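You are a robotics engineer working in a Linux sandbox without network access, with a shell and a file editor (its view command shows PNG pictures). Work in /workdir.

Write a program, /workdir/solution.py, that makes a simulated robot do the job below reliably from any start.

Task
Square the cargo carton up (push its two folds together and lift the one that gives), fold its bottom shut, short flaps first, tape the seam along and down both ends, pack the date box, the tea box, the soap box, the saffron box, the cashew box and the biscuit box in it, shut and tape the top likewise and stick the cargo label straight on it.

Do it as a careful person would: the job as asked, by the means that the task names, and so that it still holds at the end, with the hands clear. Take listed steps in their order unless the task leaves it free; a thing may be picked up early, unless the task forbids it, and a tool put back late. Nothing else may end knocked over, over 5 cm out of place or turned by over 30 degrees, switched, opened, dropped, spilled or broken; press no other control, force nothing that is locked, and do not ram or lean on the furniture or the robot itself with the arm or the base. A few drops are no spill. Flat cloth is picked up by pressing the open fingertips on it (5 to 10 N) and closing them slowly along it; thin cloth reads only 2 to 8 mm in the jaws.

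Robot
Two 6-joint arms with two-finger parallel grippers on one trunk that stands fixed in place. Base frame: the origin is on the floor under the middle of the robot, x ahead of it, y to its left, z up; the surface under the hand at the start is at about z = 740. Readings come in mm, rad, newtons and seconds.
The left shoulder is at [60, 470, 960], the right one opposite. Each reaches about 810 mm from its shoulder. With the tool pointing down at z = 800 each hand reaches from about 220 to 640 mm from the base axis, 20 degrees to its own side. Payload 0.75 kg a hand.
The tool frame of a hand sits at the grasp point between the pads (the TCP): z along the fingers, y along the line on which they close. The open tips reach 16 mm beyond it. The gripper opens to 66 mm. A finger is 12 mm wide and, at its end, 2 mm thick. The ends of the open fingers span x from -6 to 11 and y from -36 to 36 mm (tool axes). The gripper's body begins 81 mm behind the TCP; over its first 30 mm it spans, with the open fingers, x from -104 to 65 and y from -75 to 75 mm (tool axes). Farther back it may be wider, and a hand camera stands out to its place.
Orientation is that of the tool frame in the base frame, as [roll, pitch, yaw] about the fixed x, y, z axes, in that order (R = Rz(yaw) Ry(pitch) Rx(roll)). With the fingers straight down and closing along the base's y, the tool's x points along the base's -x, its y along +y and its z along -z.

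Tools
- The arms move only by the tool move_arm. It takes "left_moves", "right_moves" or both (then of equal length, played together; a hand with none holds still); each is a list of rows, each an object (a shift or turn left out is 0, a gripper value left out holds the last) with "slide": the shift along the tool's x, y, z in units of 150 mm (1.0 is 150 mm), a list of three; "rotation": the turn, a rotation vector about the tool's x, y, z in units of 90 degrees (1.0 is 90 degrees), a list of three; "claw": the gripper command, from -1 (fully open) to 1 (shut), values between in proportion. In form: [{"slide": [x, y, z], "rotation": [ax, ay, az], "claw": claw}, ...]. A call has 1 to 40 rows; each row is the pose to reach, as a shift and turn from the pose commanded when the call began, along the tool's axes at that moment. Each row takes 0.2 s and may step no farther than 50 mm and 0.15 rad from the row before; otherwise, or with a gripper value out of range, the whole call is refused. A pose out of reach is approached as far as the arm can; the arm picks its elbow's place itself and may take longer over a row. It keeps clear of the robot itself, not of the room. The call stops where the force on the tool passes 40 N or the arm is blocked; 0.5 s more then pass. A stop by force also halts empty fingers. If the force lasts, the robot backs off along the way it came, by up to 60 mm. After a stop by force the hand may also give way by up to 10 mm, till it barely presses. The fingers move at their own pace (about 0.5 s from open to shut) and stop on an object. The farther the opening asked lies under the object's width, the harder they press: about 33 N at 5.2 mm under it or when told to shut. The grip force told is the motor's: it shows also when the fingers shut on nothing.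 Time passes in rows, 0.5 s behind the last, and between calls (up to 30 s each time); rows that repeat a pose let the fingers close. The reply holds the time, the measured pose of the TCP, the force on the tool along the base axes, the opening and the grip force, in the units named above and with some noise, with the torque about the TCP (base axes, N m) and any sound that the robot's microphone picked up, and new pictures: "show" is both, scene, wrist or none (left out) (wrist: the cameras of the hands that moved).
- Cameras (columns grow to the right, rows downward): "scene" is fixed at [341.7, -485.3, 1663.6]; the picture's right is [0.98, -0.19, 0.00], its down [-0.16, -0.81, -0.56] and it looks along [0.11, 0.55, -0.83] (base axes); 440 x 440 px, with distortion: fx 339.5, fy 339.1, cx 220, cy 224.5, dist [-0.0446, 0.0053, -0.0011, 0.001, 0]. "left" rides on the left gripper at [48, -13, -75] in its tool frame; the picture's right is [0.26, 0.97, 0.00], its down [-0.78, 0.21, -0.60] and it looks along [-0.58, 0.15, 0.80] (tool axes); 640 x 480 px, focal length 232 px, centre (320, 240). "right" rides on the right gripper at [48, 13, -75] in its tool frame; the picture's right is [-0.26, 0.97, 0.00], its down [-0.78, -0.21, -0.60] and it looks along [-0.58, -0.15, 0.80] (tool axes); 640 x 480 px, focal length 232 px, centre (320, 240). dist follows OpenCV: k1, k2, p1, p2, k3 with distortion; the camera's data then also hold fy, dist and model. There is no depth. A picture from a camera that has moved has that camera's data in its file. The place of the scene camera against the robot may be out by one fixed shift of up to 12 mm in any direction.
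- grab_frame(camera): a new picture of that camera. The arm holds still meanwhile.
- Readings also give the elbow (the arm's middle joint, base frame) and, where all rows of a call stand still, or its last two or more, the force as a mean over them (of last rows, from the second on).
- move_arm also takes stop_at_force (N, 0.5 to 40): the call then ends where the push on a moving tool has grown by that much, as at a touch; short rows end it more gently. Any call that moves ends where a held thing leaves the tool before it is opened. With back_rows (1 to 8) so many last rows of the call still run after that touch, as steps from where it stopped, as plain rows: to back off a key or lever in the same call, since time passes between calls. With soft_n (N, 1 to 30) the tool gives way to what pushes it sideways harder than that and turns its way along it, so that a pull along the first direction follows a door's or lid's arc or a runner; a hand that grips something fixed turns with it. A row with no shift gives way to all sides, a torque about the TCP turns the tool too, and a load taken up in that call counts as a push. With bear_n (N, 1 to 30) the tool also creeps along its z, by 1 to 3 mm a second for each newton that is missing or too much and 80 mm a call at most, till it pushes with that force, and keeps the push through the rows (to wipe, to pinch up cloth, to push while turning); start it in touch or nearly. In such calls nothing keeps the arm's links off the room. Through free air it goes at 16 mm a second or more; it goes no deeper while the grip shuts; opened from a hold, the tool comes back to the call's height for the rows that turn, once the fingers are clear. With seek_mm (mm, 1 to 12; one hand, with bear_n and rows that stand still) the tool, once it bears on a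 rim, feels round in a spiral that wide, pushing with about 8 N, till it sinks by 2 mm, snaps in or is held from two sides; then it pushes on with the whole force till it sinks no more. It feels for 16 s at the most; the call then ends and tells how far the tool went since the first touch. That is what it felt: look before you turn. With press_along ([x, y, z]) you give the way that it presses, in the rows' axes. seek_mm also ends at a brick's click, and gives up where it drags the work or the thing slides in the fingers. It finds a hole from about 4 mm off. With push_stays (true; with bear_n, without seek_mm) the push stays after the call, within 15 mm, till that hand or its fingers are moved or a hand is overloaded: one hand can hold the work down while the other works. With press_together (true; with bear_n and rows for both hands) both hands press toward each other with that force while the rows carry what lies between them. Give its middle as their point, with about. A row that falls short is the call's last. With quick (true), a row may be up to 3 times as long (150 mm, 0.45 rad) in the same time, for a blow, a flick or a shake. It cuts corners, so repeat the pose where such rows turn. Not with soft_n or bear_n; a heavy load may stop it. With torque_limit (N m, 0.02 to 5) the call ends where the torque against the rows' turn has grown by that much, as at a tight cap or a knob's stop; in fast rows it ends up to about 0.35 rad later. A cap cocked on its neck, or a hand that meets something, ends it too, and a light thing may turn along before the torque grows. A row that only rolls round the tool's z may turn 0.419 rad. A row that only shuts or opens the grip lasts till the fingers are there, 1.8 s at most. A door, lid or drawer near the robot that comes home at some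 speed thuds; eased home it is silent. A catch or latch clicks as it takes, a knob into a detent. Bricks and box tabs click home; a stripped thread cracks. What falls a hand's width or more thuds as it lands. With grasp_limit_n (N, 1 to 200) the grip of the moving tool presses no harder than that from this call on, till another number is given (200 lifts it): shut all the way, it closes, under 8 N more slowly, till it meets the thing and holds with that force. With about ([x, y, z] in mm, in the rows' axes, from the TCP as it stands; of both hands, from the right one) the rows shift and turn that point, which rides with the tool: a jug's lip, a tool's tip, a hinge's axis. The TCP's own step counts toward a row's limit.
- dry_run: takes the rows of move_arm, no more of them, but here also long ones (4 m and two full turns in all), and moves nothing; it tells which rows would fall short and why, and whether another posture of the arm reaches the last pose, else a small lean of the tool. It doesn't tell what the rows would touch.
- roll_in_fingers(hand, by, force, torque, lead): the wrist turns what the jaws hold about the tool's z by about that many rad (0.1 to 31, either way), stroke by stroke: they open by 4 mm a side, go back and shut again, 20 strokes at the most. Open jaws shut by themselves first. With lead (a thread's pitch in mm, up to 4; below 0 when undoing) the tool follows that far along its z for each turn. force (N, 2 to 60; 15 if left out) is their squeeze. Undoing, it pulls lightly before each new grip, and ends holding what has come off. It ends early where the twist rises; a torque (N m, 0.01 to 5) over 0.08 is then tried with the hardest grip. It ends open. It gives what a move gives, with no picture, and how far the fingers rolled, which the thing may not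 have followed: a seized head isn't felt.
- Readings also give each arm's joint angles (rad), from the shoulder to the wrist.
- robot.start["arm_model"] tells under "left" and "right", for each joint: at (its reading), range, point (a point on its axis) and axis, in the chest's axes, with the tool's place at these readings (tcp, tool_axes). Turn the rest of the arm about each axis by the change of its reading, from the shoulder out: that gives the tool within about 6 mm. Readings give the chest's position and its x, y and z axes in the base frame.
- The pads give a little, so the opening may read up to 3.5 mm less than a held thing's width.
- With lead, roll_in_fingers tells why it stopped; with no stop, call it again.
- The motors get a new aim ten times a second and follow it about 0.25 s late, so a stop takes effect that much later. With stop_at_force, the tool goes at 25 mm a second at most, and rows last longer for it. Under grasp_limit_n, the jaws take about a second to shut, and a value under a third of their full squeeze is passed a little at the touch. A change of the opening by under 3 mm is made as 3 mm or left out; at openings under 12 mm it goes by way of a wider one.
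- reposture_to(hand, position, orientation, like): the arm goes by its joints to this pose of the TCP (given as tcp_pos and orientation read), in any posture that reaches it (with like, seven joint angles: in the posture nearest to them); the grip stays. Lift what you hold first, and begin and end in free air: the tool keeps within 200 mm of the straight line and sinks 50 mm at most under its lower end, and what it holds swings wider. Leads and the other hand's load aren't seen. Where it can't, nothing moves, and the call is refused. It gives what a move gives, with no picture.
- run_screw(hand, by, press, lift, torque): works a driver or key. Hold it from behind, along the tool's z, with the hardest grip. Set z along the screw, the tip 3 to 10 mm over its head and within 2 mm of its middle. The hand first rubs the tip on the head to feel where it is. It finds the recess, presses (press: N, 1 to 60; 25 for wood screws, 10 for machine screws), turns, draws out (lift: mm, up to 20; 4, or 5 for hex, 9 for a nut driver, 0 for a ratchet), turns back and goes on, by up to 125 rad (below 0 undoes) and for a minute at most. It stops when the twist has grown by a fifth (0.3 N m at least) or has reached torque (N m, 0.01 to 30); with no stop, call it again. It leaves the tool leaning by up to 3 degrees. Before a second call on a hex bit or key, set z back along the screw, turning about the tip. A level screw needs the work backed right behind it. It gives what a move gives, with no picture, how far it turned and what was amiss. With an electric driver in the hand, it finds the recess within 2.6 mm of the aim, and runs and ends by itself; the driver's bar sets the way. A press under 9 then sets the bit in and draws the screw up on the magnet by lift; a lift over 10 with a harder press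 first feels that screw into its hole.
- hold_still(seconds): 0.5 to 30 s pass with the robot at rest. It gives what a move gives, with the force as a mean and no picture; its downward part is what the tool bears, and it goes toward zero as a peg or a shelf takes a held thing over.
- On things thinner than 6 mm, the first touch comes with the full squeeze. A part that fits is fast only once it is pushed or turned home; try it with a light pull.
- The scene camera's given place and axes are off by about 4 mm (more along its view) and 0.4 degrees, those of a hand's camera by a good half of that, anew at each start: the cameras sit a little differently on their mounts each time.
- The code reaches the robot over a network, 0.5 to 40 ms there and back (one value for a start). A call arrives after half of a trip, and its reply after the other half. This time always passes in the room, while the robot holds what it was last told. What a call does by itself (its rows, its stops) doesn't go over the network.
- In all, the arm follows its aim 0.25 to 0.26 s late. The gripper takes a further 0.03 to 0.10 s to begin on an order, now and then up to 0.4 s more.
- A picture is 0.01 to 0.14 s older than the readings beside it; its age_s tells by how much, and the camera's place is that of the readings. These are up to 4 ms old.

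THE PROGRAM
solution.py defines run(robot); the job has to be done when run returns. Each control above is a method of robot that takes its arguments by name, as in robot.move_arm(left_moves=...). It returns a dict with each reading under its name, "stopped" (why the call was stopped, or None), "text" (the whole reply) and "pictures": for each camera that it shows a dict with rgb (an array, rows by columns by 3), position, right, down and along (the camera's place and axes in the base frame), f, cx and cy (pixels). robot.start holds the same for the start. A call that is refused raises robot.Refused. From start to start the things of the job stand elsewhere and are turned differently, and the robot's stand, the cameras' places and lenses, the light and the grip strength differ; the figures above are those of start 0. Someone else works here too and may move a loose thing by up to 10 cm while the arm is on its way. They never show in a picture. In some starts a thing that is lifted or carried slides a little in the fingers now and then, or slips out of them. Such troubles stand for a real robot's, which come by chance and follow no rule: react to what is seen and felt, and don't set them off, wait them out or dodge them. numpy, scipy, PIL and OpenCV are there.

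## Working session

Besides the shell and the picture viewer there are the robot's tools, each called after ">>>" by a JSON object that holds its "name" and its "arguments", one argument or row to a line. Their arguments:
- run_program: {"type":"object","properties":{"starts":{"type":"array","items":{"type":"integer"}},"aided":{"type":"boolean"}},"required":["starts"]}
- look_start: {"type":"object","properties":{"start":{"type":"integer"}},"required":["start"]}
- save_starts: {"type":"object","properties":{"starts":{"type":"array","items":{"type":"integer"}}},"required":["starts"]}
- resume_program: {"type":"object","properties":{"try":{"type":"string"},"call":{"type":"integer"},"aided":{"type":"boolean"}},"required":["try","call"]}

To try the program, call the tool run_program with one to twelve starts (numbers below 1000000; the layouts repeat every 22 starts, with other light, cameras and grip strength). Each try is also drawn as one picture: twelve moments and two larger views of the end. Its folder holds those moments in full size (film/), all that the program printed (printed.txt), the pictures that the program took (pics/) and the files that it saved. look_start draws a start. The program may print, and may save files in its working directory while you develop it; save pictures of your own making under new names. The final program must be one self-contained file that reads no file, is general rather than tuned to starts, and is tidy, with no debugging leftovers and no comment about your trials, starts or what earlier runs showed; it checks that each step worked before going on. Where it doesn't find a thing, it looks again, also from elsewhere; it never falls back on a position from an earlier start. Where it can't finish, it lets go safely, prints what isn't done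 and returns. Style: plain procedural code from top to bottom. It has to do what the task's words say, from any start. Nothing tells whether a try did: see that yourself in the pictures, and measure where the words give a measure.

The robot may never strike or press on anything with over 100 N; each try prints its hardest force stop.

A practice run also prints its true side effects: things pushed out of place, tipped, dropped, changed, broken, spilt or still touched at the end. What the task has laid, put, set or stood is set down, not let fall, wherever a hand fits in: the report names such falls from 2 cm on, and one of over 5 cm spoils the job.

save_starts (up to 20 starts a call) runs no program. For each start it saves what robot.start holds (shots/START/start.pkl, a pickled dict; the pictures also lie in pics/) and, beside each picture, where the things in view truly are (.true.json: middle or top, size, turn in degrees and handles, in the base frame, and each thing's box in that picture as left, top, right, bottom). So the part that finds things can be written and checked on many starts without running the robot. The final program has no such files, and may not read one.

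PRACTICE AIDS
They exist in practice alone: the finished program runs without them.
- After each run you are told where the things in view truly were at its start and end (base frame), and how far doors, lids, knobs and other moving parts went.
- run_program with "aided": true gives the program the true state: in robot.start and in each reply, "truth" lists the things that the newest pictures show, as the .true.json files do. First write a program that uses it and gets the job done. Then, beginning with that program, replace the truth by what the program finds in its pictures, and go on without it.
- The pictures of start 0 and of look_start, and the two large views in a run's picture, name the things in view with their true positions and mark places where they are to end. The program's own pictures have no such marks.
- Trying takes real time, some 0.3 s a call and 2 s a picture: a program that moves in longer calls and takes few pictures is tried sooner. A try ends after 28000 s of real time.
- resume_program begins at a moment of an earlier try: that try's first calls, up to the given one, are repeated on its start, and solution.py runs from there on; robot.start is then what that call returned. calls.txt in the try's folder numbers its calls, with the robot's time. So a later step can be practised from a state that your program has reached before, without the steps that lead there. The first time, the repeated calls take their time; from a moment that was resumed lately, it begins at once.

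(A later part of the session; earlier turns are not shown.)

```bash
cd /workdir; cat src/p1.py src/p6.py
```

```text
"""Sets up, packs, tapes and labels the cargo carton.

Lengths are in mm, angles in degrees, forces in N, all in the base frame unless said otherwise.
A pose is (point, axes, push): where the tool is to be and the force that it is to exert there.
A block is (middle, axes, half sizes); every thing is modelled as a list of blocks.
The carton's frame has x along the seam and z towards the flaps that are being worked on.
Its sides are numbered 0 (end at +x), 1 (long, at +y), 2 (end at -x) and 3 (long, at -y).
"""
import math

import cv2
import numpy as np
from scipy.optimize import least_squares
from scipy.spatial.transform import Rotation

HANDS = ('left', 'right')
TABLE = 740.0
UP = np.array([0.0, 0.0, 1.0])
NO_PUSH = np.zeros(3)

LINK = {}      # the robot and its last reply
ARM = {}       # for each hand: what it was told, where it is meant to be, what it carries
CAL = {'left': np.zeros(12), 'right': np.zeros(12), 'scene': np.zeros(6)}  # joint and camera offsets
CAST = {'left': (0, 0), 'right': (0, 0), 'scene': (0, 0)}                  # colour cast of each camera
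ROOM = {}      # the blocks that the arms keep clear of, by name
PLACE = {}     # x, y and heading of the loose things
LIE = {}       # for a thing that does not lie flat, the number of the way that it lies
CARTON = {}    # middle, axes, skew and flap angles of the carton
GUN = {}       # roller and axes of the tape gun in the right tool's frame


# ---------------------------------------------------------------- geometry

def sin(angle):
    return math.sin(math.radians(angle))


def cos(angle):
    return math.cos(math.radians(angle))


def atan2(y, x):
    return math.degrees(math.atan2(y, x))


def wrap(angle, period=360):
    return (angle + period / 2) % period - period / 2


def norm(v):
    return float(np.linalg.norm(v))


def unit(v):
    return np.asarray(v, float) / norm(v)


def rx(a):
    return np.array([[1, 0, 0], [0, cos(a), -sin(a)], [0, sin(a), cos(a)]])


def ry(a):
    return np.array([[cos(a), 0, sin(a)], [0, 1, 0], [-sin(a), 0, cos(a)]])


def rz(a):
    return np.array([[cos(a), -sin(a), 0], [sin(a), cos(a), 0], [0, 0, 1]])


def turn(vector):
    return Rotation.from_rotvec(np.radians(vector)).as_matrix()


def turn_of(axes):
    return np.degrees(Rotation.from_matrix(axes).as_rotvec())


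def heading(axes):
    return atan2(axes[1, 0], axes[0, 0])


def frame(z, x):
    """Axes with this z, and with x as near to the given one as can be."""
    z = unit(z)
    x = unit(x - z * np.dot(x, z))
    return np.column_stack([x, np.cross(z, x), z])


def tilted(azimuth, tilt, roll=0.0):
    """A tool that points down and by tilt towards the azimuth."""
    return rz(azimuth) @ ry(180 - tilt) @ rz(roll)


def at(point, axes, spot=(0, 0, 0), push=NO_PUSH):
    """The pose that puts a spot of the tool on a point."""
    return np.asarray(point, float) - axes @ np.asarray(spot, float), axes, np.asarray(push, float)


def moved(pose, shift):
    return pose[0] + shift, pose[1], NO_PUSH


def between(a, b, share):
    axes = a[1] @ turn(turn_of(a[1].T @ b[1]) * share)
    return a[0] + (b[0] - a[0]) * share, axes, a[2] + (b[2] - a[2]) * share


def steps_between(a, b, step, swing):
    return max(1, math.ceil(max(norm(b[0] - a[0]) / step, norm(turn_of(a[1].T @ b[1])) / swing, norm(b[2] - a[2]) / 2)))


def block(middle, axes, half):
    return np.asarray(middle, float), axes, np.asarray(half, float)


def placed(blocks, place):
    """Blocks given round a point of the table, put at (x, y, heading)."""
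    axes = rz(place[2])
    return [(axes @ c + [place[0], place[1], TABLE], axes @ R, half) for c, R, half in blocks]


def distances(points, blocks):
    """How far each point is from the nearest block; below zero inside."""
    c, R, half = (np.array(x) for x in zip(*blocks))
    d = np.abs(np.einsum('nbi,bij->nbj', points[:, None] - c, R)) - half
    return (np.linalg.norm(np.maximum(d, 0), axis=2) + np.minimum(d.max(2), 0)).min(1)


def need(condition, trouble):
    if not condition:
        raise RuntimeError(trouble)


def cheapest(places, near, cost, scale):
    """The place for which its cost and its distance from near, counted in scales, are least together."""
    best = (np.inf, near)
    for place in sorted(places, key=lambda place: norm(place - near)):
        if norm(place - near) / scale < best[0]:
            best = min(best, (cost(place) + norm(place - near) / scale, place), key=lambda x: x[0])
    return best[1]


# ---------------------------------------------------------------- the arms' kinematics

MIRROR = {'left': -1.0, 'right': 1.0}
SHOULDER = {'left': np.array([60.0, 470, 960]), 'right': np.array([60.0, -470, 960])}
UPPER_ARM, FOREARM, HAND = np.array([59.55, 0, 300]), 300.0, 199.7
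EASY_REACH = 593.0   # from shoulder to wrist
TIP = (2, 0, 16)
LIMITS = np.array([[-174, 174], [-103, 69], [12, 177], [-174, 174], [-104, 125], [-174, 174]])
JOINT_COST = np.array([1.5, 1.5, 1.2, 0.5, 0.7, 0.3])


def chain(hand, q):
    """Elbow, wrist, tool point and tool axes."""
    s = MIRROR[hand]
    elbow = SHOULDER[hand] + rz(s * q[0]) @ ry(q[1]) @ UPPER_ARM
    fore = rz(s * q[0]) @ ry(q[1] + q[2])
    wrist = elbow + fore[:, 2] * FOREARM
    axes = fore @ rz(s * q[3]) @ ry(q[4]) @ rz(s * q[5])
    return elbow, wrist, wrist + axes[:, 2] * HAND, axes


def forward(hand, q):
    return chain(hand, q)[2:] + (NO_PUSH,)


def eased(hand, pose):
    """The pose, leaned a little about the hand's working point if the arm would have to stretch for it."""
    pivot, wrist = pose[0] + pose[1] @ ARM[hand]['pivot'], pose[0] - pose[1][:, 2] * HAND
    excess = norm(wrist - SHOULDER[hand]) - EASY_REACH
    if excess <= 0:
        return pose
    axis = np.cross(unit(wrist - SHOULDER[hand]), wrist - pivot)
    change = turn(unit(axis) * min(math.degrees(0.88 * excess / norm(axis)), 10))
    return pivot + change @ (pose[0] - pivot), change @ pose[1], pose[2]


def postures(hand, pose):
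    """All joint angles that reach a pose."""
    s, upper, pose = MIRROR[hand], norm(UPPER_ARM), eased(hand, pose)
    w = pose[0] - pose[1][:, 2] * HAND - SHOULDER[hand]
    c = (w @ w - upper ** 2 - FOREARM ** 2) / (2 * upper * FOREARM)
    if abs(c) > 1:
        return []
    bend, crank = math.degrees(math.acos(c)), atan2(UPPER_ARM[0], UPPER_ARM[2])
    q0 = s * atan2(w[1], w[0])
    q1 = atan2(math.hypot(w[0], w[1]), w[2]) - atan2(FOREARM * sin(bend), upper + FOREARM * c) - crank
    q2 = bend + crank
    M = (rz(s * q0) @ ry(q1 + q2)).T @ pose[1]
    both = [np.array([q0, q1, q2, s * atan2(f * M[1, 2], f * M[0, 2]), f * atan2(math.hypot(M[0, 2], M[1, 2]), M[2, 2]),
                      s * atan2(f * M[2, 1], -f * M[2, 0])]) for f in (1, -1)]
    return [q for q in both if np.all(q >= LIMITS[:, 0]) and np.all(q <= LIMITS[:, 1])]


def follow(hand, q, poses):
    """The joint angles along the poses, going on from q; None if the arm cannot follow."""
    run = []
    for pose in poses:
        options = [pose[3]] if len(pose) > 3 else postures(hand, pose)
        options = [o for o in options if np.abs(o - q).max() < 80]
        if not options:
            return None
        q = min(options, key=lambda o: np.abs(o - q).sum())
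        run.append(q)
    return np.array(run)


def strain(run):
    """How far a run of joint angles gets into the straight wrist, the straight elbow or the joints' ends."""
    near_end = np.maximum(LIMITS[:, 0] + 10 - run, run - LIMITS[:, 1] + 10).max()
    return max(0, near_end) + max(0, 16 - np.abs(run[:, 4]).min()) + max(0, 28 - run[:, 2].min())


def best_run(hand, poses):
    """Cost and joint angles of the easiest way to follow the poses."""
    best = (np.inf, None)
    for q in postures(hand, poses[0]):
        run = follow(hand, q, poses)
        if run is not None:
            now = ARM[hand]['q']
            cost = np.abs(q - now) @ JOINT_COST / 60 + (q[4] * now[4] < 0) + 2 * strain(run)
            best = min(best, (cost, run), key=lambda x: x[0])
    return best


def jacobian(hand, q):
    s = MIRROR[hand]
    elbow, wrist, point, axes = chain(hand, q)
    waist = rz(s * q[0])
    fore = waist @ ry(q[1] + q[2])
    ways = [s * UP, waist[:, 1], waist[:, 1], s * fore[:, 2], (fore @ rz(s * q[3]))[:, 1], s * axes[:, 2]]
    pivots = [SHOULDER[hand], SHOULDER[hand], elbow, wrist, wrist, wrist]
    return np.column_stack([np.r_[np.cross(a, point - o) / 1000, a] for a, o in zip(ways, pivots)])


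def corrected(hand, q, point, axes, offsets):
    """Where something on the hand truly is, given where the motors put it and the joints' offsets."""
    read, true = forward(hand, q), forward(hand, q + offsets[:6])
    change = true[1] @ read[1].T
    return true[0] + change @ (point - read[0]), change @ axes


# ---------------------------------------------------------------- moving the soft arms

STIFFNESS = np.radians([90, 250, 220, 70, 70, 30])          # N m per degree
SAG = np.array([0, 0.117, 0.127, 0.57, 0.32, 0.3])          # degrees per N m of the arm's own weight
RUB = np.array([0.28, 0.12, 0.13, 0.11, 0.145, 0.28])       # degrees lost to friction
RUB_LOADED = np.array([0.03, 0.062, 0.068, 0.14, 0.05, 0])  # more of that per N m


def joints(hand):
    return np.degrees(np.delete(np.array(LINK['reply'][hand + '_joint angles'], float), 2))


def read_pose(hand):
    reply = LINK['reply']
    return at(reply[hand + '_tcp_pos'], Rotation.from_euler('xyz', reply[hand + '_orientation']).as_matrix())


def pose_of(hand):
    return at(*corrected(hand, joints(hand), *read_pose(hand)[:2], CAL[hand]))


def aim_of(hand):
    return ARM[hand]['aim']


def missed(hand):
    return norm(pose_of(hand)[0] - aim_of(hand)[0])


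def gap_of(hand):
    return LINK['reply'][hand + '_finger_gap']


def own_weight(hand, q, J):
    elbow, wrist, point, axes = chain(hand, q)
    torque = np.zeros(6)
    for where, mass, n in ((elbow, 0.92, 2), (wrist, 0.84, 3), (wrist + axes @ [-7, 0, 100], 0.9, 6)):
        weight = -9.81 * mass * UP
        torque[:n] += (J.T @ np.r_[weight, np.cross((where - point) / 1000, weight)])[:n]
    return torque


def resync(hand):
    """Go on from where the hand is, and tell the commanded pose from the load on its motors."""
    q, reply = joints(hand), LINK['reply']
    J = jacobian(hand, q)
    give = SAG * own_weight(hand, q, J) + J.T @ np.r_[reply[hand + '_wrist_force'], reply[hand + '_moment']] / STIFFNESS
    ARM[hand].update(sent=at(*corrected(hand, q, *read_pose(hand)[:2], -give)), aim=pose_of(hand), q=q + CAL[hand][:6], asked=q - give,
                     way=np.zeros(6), lost=True, anchored=False)


def motor_pose(hand, q, pose):
    """The command that gets the tool to a pose in spite of offsets, sag, load and friction."""
    arm, J = ARM[hand], jacobian(hand, q)
    lift = arm['weight'] * UP
    effort = J.T @ np.r_[pose[2] + lift, np.cross(pose[1] @ arm['lever'] / 1000, lift)]
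    weight = own_weight(hand, q, J)
    asked = q - CAL[hand][:6] + effort / STIFFNESS - SAG * weight
    arm.update(way=np.clip(arm['way'] + (asked - arm['asked']) / 0.17, -1, 1), asked=asked, q=q, aim=pose[:3])
    return forward(hand, asked + arm['way'] * (RUB + RUB_LOADED * np.abs(weight - 0.7 * effort)))


def anchor(hand):
    """After a move through free air, put the miss down to the commanded pose."""
    arm = ARM[hand]
    if arm['anchored']:
        return
    gain = 1.0 if arm['lost'] else 0.65
    read, meant = read_pose(hand), forward(hand, arm['q'] - CAL[hand][:6])
    arm.update(sent=at(arm['sent'][0] + gain * (read[0] - meant[0]), turn(gain * turn_of(read[1] @ meant[1].T)) @ arm['sent'][1]),
               asked=arm['asked'] + gain * (joints(hand) + CAL[hand][:6] - arm['q']), lost=False, anchored=True)


def row_for(hand, pose, gap):
    point, axes = ARM[hand]['sent'][:2]
    row = {'slide': list(axes.T @ (pose[0] - point) / 150), 'rotation': list(turn_of(axes.T @ pose[1]) / 90)}
    if gap is not None:
        row['claw'] = float(np.clip(1 - gap / 33, -1, 1))
    return row


def play(paths, gaps=None, free=False, **options):
    """Send the hands along equally long lists of poses. Returns False if the robot cut the move short."""
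    count = len(next(iter(paths.values())))
    gaps = {hand: gap if isinstance(gap, list) else [gap] * count for hand, gap in {**dict.fromkeys(paths), **(gaps or {})}.items()}
    runs = {hand: follow(hand, ARM[hand]['q'], path) for hand, path in paths.items()}
    need(all(run is not None for run in runs.values()), 'a pose is out of reach')
    rows, last = [], {hand: ARM[hand]['sent'] for hand in paths}
    for i in range(count):
        goal = {hand: motor_pose(hand, runs[hand][i], paths[hand][i]) for hand in paths}
        n = max(steps_between(last[hand], goal[hand], 49, 8.4) for hand in paths)
        rows += [(i, {hand: between(last[hand], goal[hand], (k + 1) / n) for hand in paths}) for k in range(n)]
        last = goal
    for first in range(0, len(rows), 40):
        part = rows[first:first + 40]
        moves = {hand + '_moves': [row_for(hand, row[hand], gaps[hand][i]) for i, row in part] for hand in paths}
        reply = LINK['reply'] = LINK['robot'].move_arm(**moves, **options)
        for hand in paths:
            ARM[hand].update(sent=part[-1][1][hand], anchored=False)
        if reply['stopped'] or 'out of reach' in reply['text']:
            for hand in HANDS:
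                if hand in paths:
                    resync(hand)
                elif reply['stopped']:
                    ARM[hand]['sent'] = read_pose(hand)
            if 'left the tool' not in (reply['stopped'] or '') or any(len(ARM[hand]['held']) for hand in paths):
                return False
            i = part[int(reply['stopped'].split('row ')[1].split()[0]) - 1][0]
            return play({hand: paths[hand][i:] for hand in paths}, {hand: gaps[hand][i:] for hand in paths}, free, **options)
    if free:
        for hand in paths:
            anchor(hand)
    return True


def glide_both(stations, gaps=None, step=12, free=False):
    """Move in straight lines; the hands pass each station, a dict of poses, together."""
    now = {hand: aim_of(hand) for hand in stations[0]}
    paths = {hand: [] for hand in now}
    for station in stations:
        n = max(steps_between(now[hand], station[hand], step, 5.7) for hand in now)
        for hand in now:
            paths[hand] += [between(now[hand], station[hand], (k + 1) / n) for k in range(n)]
        now = station
    return play(paths, gaps, free)


def glide(hand, *poses, gap=None, step=12, free=False):
    return glide_both([{hand: pose} for pose in poses], {hand: gap}, step, free)


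def grip(hand, gap, **options):
    return play({hand: [aim_of(hand)] * 4}, {hand: gap}, **options)


def wait(seconds):
    LINK['reply'] = LINK['robot'].hold_still(seconds=seconds)


def settle(*hands):
    """Trim out what is left of the miss of hands that are in free air."""
    for _ in range(2):
        off = [hand for hand in hands if norm(pose_of(hand)[0] - aim_of(hand)[0]) > 2
< truncated lines 387-397 >
...r, float), pivot=pivot)


# ---------------------------------------------------------------- routes clear of the room

GRIPPER = [(0, y, -95, 23) for y in (-58, -29, 0, 29, 58)] + [(-68, 0, -102, 26), (-95, 0, -108, 28), (0, 0, -130, 34),
                                                              (0, 0, -165, 34), (0, 0, -200, 36)]
FINGER = [(2, 1, 11, 6), (2, 3, -4, 9), (1, 5, -22, 13), (8, 9, -44, 14), (-7, 9, -44, 14), (13, 12, -66, 16), (-13, 12, -66, 16)]
BEAM = [block((-15, 0, 808), np.eye(3), (200, 700, 25))] + [block(SHOULDER[hand] - 70 * UP, np.eye(3), (60, 60, 70)) for hand in HANDS]


def balls_of(hand, q, gap):
    """Middles and radii of balls that cover the forearm, the hand and what it holds."""
    elbow, wrist, point, axes = chain(hand, q)
    fingers = [(x, s * (gap / 2 + y), z, r) for s in (-1, 1) for x, y, z, r in FINGER]
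    tool = np.vstack([GRIPPER, (52, 13 * MIRROR[hand], -84, 21), fingers, ARM[hand]['held']])
    forearm = elbow + np.outer(np.linspace(0, 0.88, 8), wrist - elbow)
    return np.vstack([point + tool[:, :3] @ axes.T, forearm]), np.r_[tool[:, 3], np.full(8, 38.0)]


def room_for(hand, q, gap, without=()):
    """The least distance from the arm to the room, its own stand and (unless left out) the other arm."""
    middles, radii = balls_of(hand, q, gap)
    blocks = BEAM + [b for name, thing in ROOM.items() if name not in without for b in thing]
    least = (distances(middles, blocks) - radii).min()
    other = HANDS[hand == 'left']
    if other not in without:
        others, sizes = balls_of(other, ARM[other]['q'], gap_of(other))
        least = min(least, (np.linalg.norm(middles[:, None] - others, axis=2) - radii[:, None] - sizes).min() - 10)
    return least


def joint_line(hand, q0, q1):
    """Poses along a straight line in the joints; the wrist is turned before or after it passes straight."""
    stops = [q0, q1]
    b0, b1 = q0[4] - CAL[hand][4], q1[4] - CAL[hand][4]
    if b0 * b1 < 0:
        a, b = (q0 + (q1 - q0) * np.clip((b0 - np.sign(b0) * e) / (b0 - b1), 0, 1) for e in (10, -10))
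        before, after = max(abs(b0) - 10, 1e-6), max(abs(b1) - 10, 1e-6)
        a[[3, 5]] = b[[3, 5]] = (q0 + (q1 - q0) * before / (before + after))[[3, 5]]
        straight, e = (a + b) / 2, np.sign(b0) * 3.5 * np.eye(6)[4]
        straight[4] = CAL[hand][4]
        stops = [q0, a, straight + e, straight - e, b, q1]
    path = []
    for a, b in zip(stops, stops[1:]):
        poses = [forward(hand, q) for q in np.linspace(a, b, 7)]
        length = max(max(norm(v[0] - u[0]) / 32, norm(turn_of(u[1].T @ v[1])) / 6.3) for u, v in zip(poses, poses[1:]))
        n = max(1, math.ceil(max(6 * length, np.abs(b - a).max() / 11)))
        path += [forward(hand, q) + (q,) for q in np.linspace(a, b, n + 1)[1:]]
    return path


def route(hand, goal, gap):
    """A short path to the joint angles that keeps 30 mm from everything, or as much as its ends allow."""
    start, dice = ARM[hand]['q'], np.random.default_rng(0)
    ends = [(q, room_for(hand, q, gap) - 3) for q in (start, goal)]
    best = (np.inf, None, 0)
    for attempt in range(400):
        spread = min(0.15 + attempt / 150, 1.0)
        shares = ((0.5,), (0.15, 0.85), (0.1,), (0.9,))[attempt % 4] if attempt else ()
        vias = [start + (goal - start) * f + spread * dice.normal([0, -23, 0, 0, 0, 0], [23, 17, 23, 34, 29, 29]) for f in shares]
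        if vias and strain(np.array(vias)) > 0:
            continue
        stops = [start] + vias + [goal]
        path = [pose for a, b in zip(stops, stops[1:]) for pose in joint_line(hand, a, b)]
        short = 0
        for pose in path:
            wanted = min([30] + [room + 0.9 * np.abs(pose[3] - q) @ JOINT_COST for q, room in ends])
            short = max(short, wanted - room_for(hand, pose[3], gap))
            if 10 * short + len(path) >= best[0]:
                break
        else:
            best = (10 * short + len(path), path, short)
        if best[2] == 0 and (attempt == 0 or attempt > 30):
            break
    need(best[2] < 28, 'the %s arm has no free way' % hand)
    return best[1]


def travel(hand, *poses, gap=None):
    """Go through free air to the first pose, in a posture from which the others can be followed."""
    run = best_run(hand, poses)[1]
    need(run is not None, 'a pose is out of the %s arm\'s reach' % hand)
    for _ in range(3):
        if play({hand: route(hand, run[0], max(gap or 0, gap_of(hand)))}, {hand: gap}, free=True):
            return True
        if 'left the tool' in (LINK['reply']['stopped'] or ''):
            return False
    need(norm(pose_of(hand)[0] - poses[0][0]) < 25, 'the %s arm is held up' % hand)
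    return True


def draw_back(hand):
    """Lift a hand off whatever it touches."""
    resync(hand)
    glide(hand, moved(aim_of(hand), 70 * UP - 20 * aim_of(hand)[1][:, 2]))


def park(hand):
    travel(hand, at((300, -430 * MIRROR[hand], 1030), tilted(0, 0)))


# ---------------------------------------------------------------- taping

HANGING = tilted(0, 52, 180).T                             # the gun's axes in the tool, once it hangs in the jaws
ON_SEAM = np.array([[-1.0, 0, 0], [0, 0, 1], [0, 1, 0]])   # its axes in the carton's, with the handle level
GUN_BALLS = [(230, -35, 0, 28), (200, -10, 0, 35), (125, 26, 0, 60), (40, 0, 0, 20), (-50, 0, 0, 20)]
END, TAIL = 135.5, 52                                      # where the roller's middle is on an end wall; how far down it goes


def gun_grasp(place, lift=0, back=0):
    return at(beside(place, 35 - HUB[0], -HUB[1], 27 + lift), tilted(place[2], 42, 180), (0, 0, back))


def gun_grasp_cost(place, margin=0):
    """How badly the gun's place suits the right arm, even if it should lie farther off by margin."""
    place = place + np.r_[margin * unit(place[:2] - SHOULDER['right'][:2]), 0]
    poses = [gun_grasp(place, 50, 40), gun_grasp(place), gun_grasp(place, 150)]
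    return lack_of_room('right', poses, 44, ('gun', 'table')) + crowding(blocks_of('gun', place), 15, 'gun')


def slide_gun(goal):
    """One stroke towards a place: tip the gun over if it stands on edge, else drag its hub there, else swing its handle round."""
    place = PLACE['gun']
    if LIE['gun']:
        axes, height = GUN_LIES[LIE['gun']]
        drag('gun', np.r_[beside(place, 0, -70 * axes[1, 2], 0)[:2], place[2]], {'right': (0, 0, height + 52)}, 7, 24)
    elif norm(goal[:2] - place[:2]) > 18:
        drag('gun', np.r_[goal[:2], place[2]], {'right': (0, 0, 54)}, 10, 56)
    else:
        angle = np.clip(wrap(goal[2] - place[2]), -45, 45)
        side = math.copysign(1, angle)
        drag('gun', place + [0, 0, angle + 6 * side], {'right': (-160, 28 * side - HUB[1], 27)}, 0, 0)


def see_gun():
    """Measure with the hand's own camera how the gun lies in the jaws. Tells whether it is there."""
    point, axes, _ = pose_of('right')

    def lie(values):
        own = turn(values[:3]) @ HANGING
        return own @ [-38, 0, 6] + values[3:], own

    def model(values):
        handle, own = lie(values)
        return [(point + axes @ (handle + own @ c), axes @ own @ R, half) for c, R, half in HANDLE + HUB_FACE]

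    views = shoot('right')
    GUN['values'] = fit(views, model, GUN.get('values', np.zeros(6)) * [0, 1, 0, 1, 0, 1], [1.5, 8, 1.5, 8, 1.5, 8], red_on_rest, (50, 25, 10, 4), 4.0)
    handle, own = lie(GUN['values'])
    GUN.update(roller=handle + own @ ROLLER, axes=own)
    carry('right', [(*(handle + own @ ball[:3]), ball[3]) for ball in GUN_BALLS], 4.0, handle + own @ [100, 10, 0], GUN['roller'])
    return gap_of('right') > 8 and agreement(views, model(GUN['values']), red_on_rest, 4.0) > 0.4


def take_gun():
    """Take the gun by its handle, after sliding it if it lies too far off or the wrong way."""
    for _ in range(12):
        place = PLACE['gun']
        if LIE['gun'] or gun_grasp_cost(place) > 6:
            goal = place if LIE['gun'] else better_place('gun', place, lambda goal: gun_grasp_cost(goal, 15), range(-180, 180, 15))
            if LIE['gun'] or norm(goal - place):
                slide_gun(goal)
                continue
        if not come_over('gun', {'right': [gun_grasp(place, 50, 40), gun_grasp(place), gun_grasp(place, 150)]}, 44):
            continue
        place = PLACE['gun']
        glide('right', gun_grasp(place, 22, 20), free=True)
        glide('right', gun_grasp(place, 4), step=8, free=True)
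        settle('right')
        grip('right', 0, grasp_limit_n=200)
        if gap_of('right') > 12:
            ARM['right']['taken'] = aim_of('right')
            carry('right', [(0, 0, 0, 1)], 4.0, HANGING @ [65, 10, 0])
            glide('right', gun_grasp(place, 24), step=5)
            glide('right', gun_grasp(place, 150))
            GUN.clear()
            if see_gun():
                del ROOM['gun']
                return
            if gap_of('right') > 8:
                glide('right', gun_grasp(place, 4), step=8)
            carry('right')
        grip('right', 44)
        glide('right', moved(aim_of('right'), 20 * (UP - aim_of('right')[1][:, 2])), gun_grasp(place, 150, 40), free=True)
    need(False, 'the tape gun cannot be picked up')


def put_gun_down():
    """Lay the gun as near to its first place as the arm can take it up again, or find it if it falls. Tells whether it got there."""
    place = PLACE['gun at first']
    if gun_grasp_cost(place) > 6:
        place = better_place('gun', place, lambda goal: gun_grasp_cost(goal, 10), (0,))
    shift = GUN['roller'] - GUN['axes'] @ (ROLLER - [38, 0, -6])
    down = [at(pose[0], pose[1], shift) for pose in (gun_grasp(place, lift) for lift in (120, 45, 4))]
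    held = gap_of('right') > 8 and travel('right', *down) and glide('right', down[1])
    carry('right')
    if held:
        glide('right', down[2], step=5)
        grip('right', 44)
        glide('right', *[moved(down[2], lift * UP - back * down[2][1][:, 2]) for lift, back in ((21, 20), (86, 40))], free=True)
    else:
        grip('right', 44)
        wait(2)
    point, axes, _ = pose_of('right')
    note_place('gun', place if held else np.r_[(point + axes @ HANGING @ (HUB - [38, 0, -6]))[:2], heading(axes @ HANGING)])
    locate('gun', 'right', shoot('scene', 'right'))
    return norm(PLACE['gun'][:2] - place[:2]) < 100


def roller_pose(x, z, slope, along=0, down=0, y=0):
    """The gun with its roller at x, y, z from the middle of the top, pushing along the seam and down."""
    axes = CARTON['axes'] @ ry(-slope) @ ON_SEAM @ GUN['axes'].T
    return at(on_top(x, y, z), axes, GUN['roller'], CARTON['axes'] @ [along, 0, -down])


def roll(*points, step=6):
    need(glide('right', *[roller_pose(*point) for point in points], step=step), 'the tape gun was held up')
    point, axes, _ = pose_of('right')
    return (point + axes @ GUN['roller'] - on_top(0, 0, 0)) @ CARTON['axes']


def across_seam(z, down=0):
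    """The left hand's open fingertips on both long flaps."""
    return at(on_top(88, 0, z), lean(35, 0, 180), (4, 0, 16), -down * UP)


def beside_seam(z, down=0):
    return at(on_top(10, -58, z), lean(15, -32), TIP, -down * UP)


def lay_tape():
    """Roll up the far end, along the seam and down the near end while the left hand holds the carton."""
    whole = [(-165, 25, 78), (-150, -TAIL, 80), (-END, 20, 78), (0, 12, 78), (102, 12, 76), (104, 12, 38), (END, -TAIL, 38), (160, -76, 70)]
    travel('left', across_seam(75), across_seam(0), gap=66)
    need(travel('right', *[roller_pose(*point) for point in whole]) and see_gun(), 'the tape gun slipped')
    see_carton()
    glide('left', across_seam(50), free=True)
    glide('left', across_seam(42), across_seam(34, 14), across_seam(0, 20), across_seam(0, 24), step=6)
    need(missed('left') < 15, 'the long flaps cannot be pressed shut')
    note_carton(upper=(90,) * 4)
    glide('right', roller_pose(-160, -TAIL + 2, 80), roller_pose(-150, -TAIL, 80), step=8, free=True)
    see_carton()
    x = roll((-END, -TAIL, 80), (-END, -TAIL, 80, 8))[0]
    need(abs(x + 130) < 16, 'the roller does not meet the far end')
    roll((x, -TAIL, 80, 8), (x, -5, 78, 8))
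    roll((x, 2, 78, 8), (x, 12, 78, 4), (x + 3, 22, 78), (x + 26, 22, 78), step=4)
    need(see_gun(), 'the tape gun slipped')
    z = roll((x + 27, 14, 78), (x + 27, 14, 78, 0, 9))[2]
    need(abs(z - 13) < 12, 'the roller does not meet the top')
    roll((x + 35, z, 78, 3, 9), (15, z, 80, 3, 9))
    glide('left', across_seam(3), across_seam(20), at(on_top(150, -60, 70), across_seam(0)[1]), step=10, free=True)
    travel('left', moved(beside_seam(60), CARTON['axes'] @ [-20, -72, 0]), beside_seam(0), gap=0)
    need(see_gun(), 'the tape gun slipped')
    z = roll((102, z, 76, 3, 9), (104, z - 2, 38, 2, 8))[2]
    glide('left', beside_seam(30), beside_seam(0), beside_seam(0, 20), step=10)
    roll((114, z + 2, 38, 4, 7), step=3)
    roll((118, z + 2, 38, 4), (140, z, 39, 3), (141, z - 18, 39, 2), step=4)
    x = roll((END, z - 20, 38), (END, z - 20, 38, -9), step=3)[0]
    need(abs(x - 124) < 16, 'the roller does not meet the near end')
    roll((x, z - 12 - TAIL, 38, -9, 1), step=4)
    roll((x + 2, -TAIL, 48, -5), (x + 14, -60, 54, -2), (x + 20, -68, 58, -2), (x + 22, -74, 62, -2), (x + 24, -76, 70, -2), (x + 40, -74, 70))
    roll((175, -20, 75))
    glide('left', beside_seam(2), beside_seam(30), moved(beside_seam(70), CARTON['axes'] @ [10, -72, 0]), step=10, free=True)
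    park('left')


def tape_holds():
    """Whether the pictures show tape along the seam and down both ends."""
    views = look('left', on_top(250, -70, 110), on_top(100, 0, -10)) + look('right', on_top(-250, 70, 110), on_top(-100, 0, -10))
    see_carton()
    views += shoot('scene')
    strips = [(views, [on_top(x + dx, y, 0) for dx in range(0, 51, 10) for y in (-9, 9)]) for x in (-115, -55, 5, 65)]
    strips += [([view], [on_top(x, y, z) for z in (-12, -22, -32) for y in (-9, 0, 9)]) for view, x in zip(views, (123.5, -123.5))]
    return min(max(share_of([view], ('tape',), np.array(points)) for view in seen_in) for seen_in, points in strips) > 0.5


def tape_seam():
    taped = False
    for _ in range(4):
        take_gun()
        try:
            if not taped:
                lay_tape()
        except RuntimeError as trouble:
            print('Taping is broken off, as %s.' % trouble)
            for hand in HANDS:
                draw_back(hand)
            park('left')
        laid_down = put_gun_down()
        taped = tape_holds()
        if taped and laid_down:
            return
    need(taped, 'the tape is not all along the seam and down both ends')


def return_gun():
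    """Slide the gun back to where it lay at first, if it had to be pulled nearer."""
    def off():
        return 100 * LIE['gun'] + max(norm(beside(PLACE['gun'], *spot) - beside(home, *spot)) for spot in ((0, 0, 0), -HUB))

    home = PLACE['gun at first']
    for _ in range(8):
        if off() > 28:
            slide_gun(home)
    need(off() < 42, 'the tape gun is not back in its place')
```

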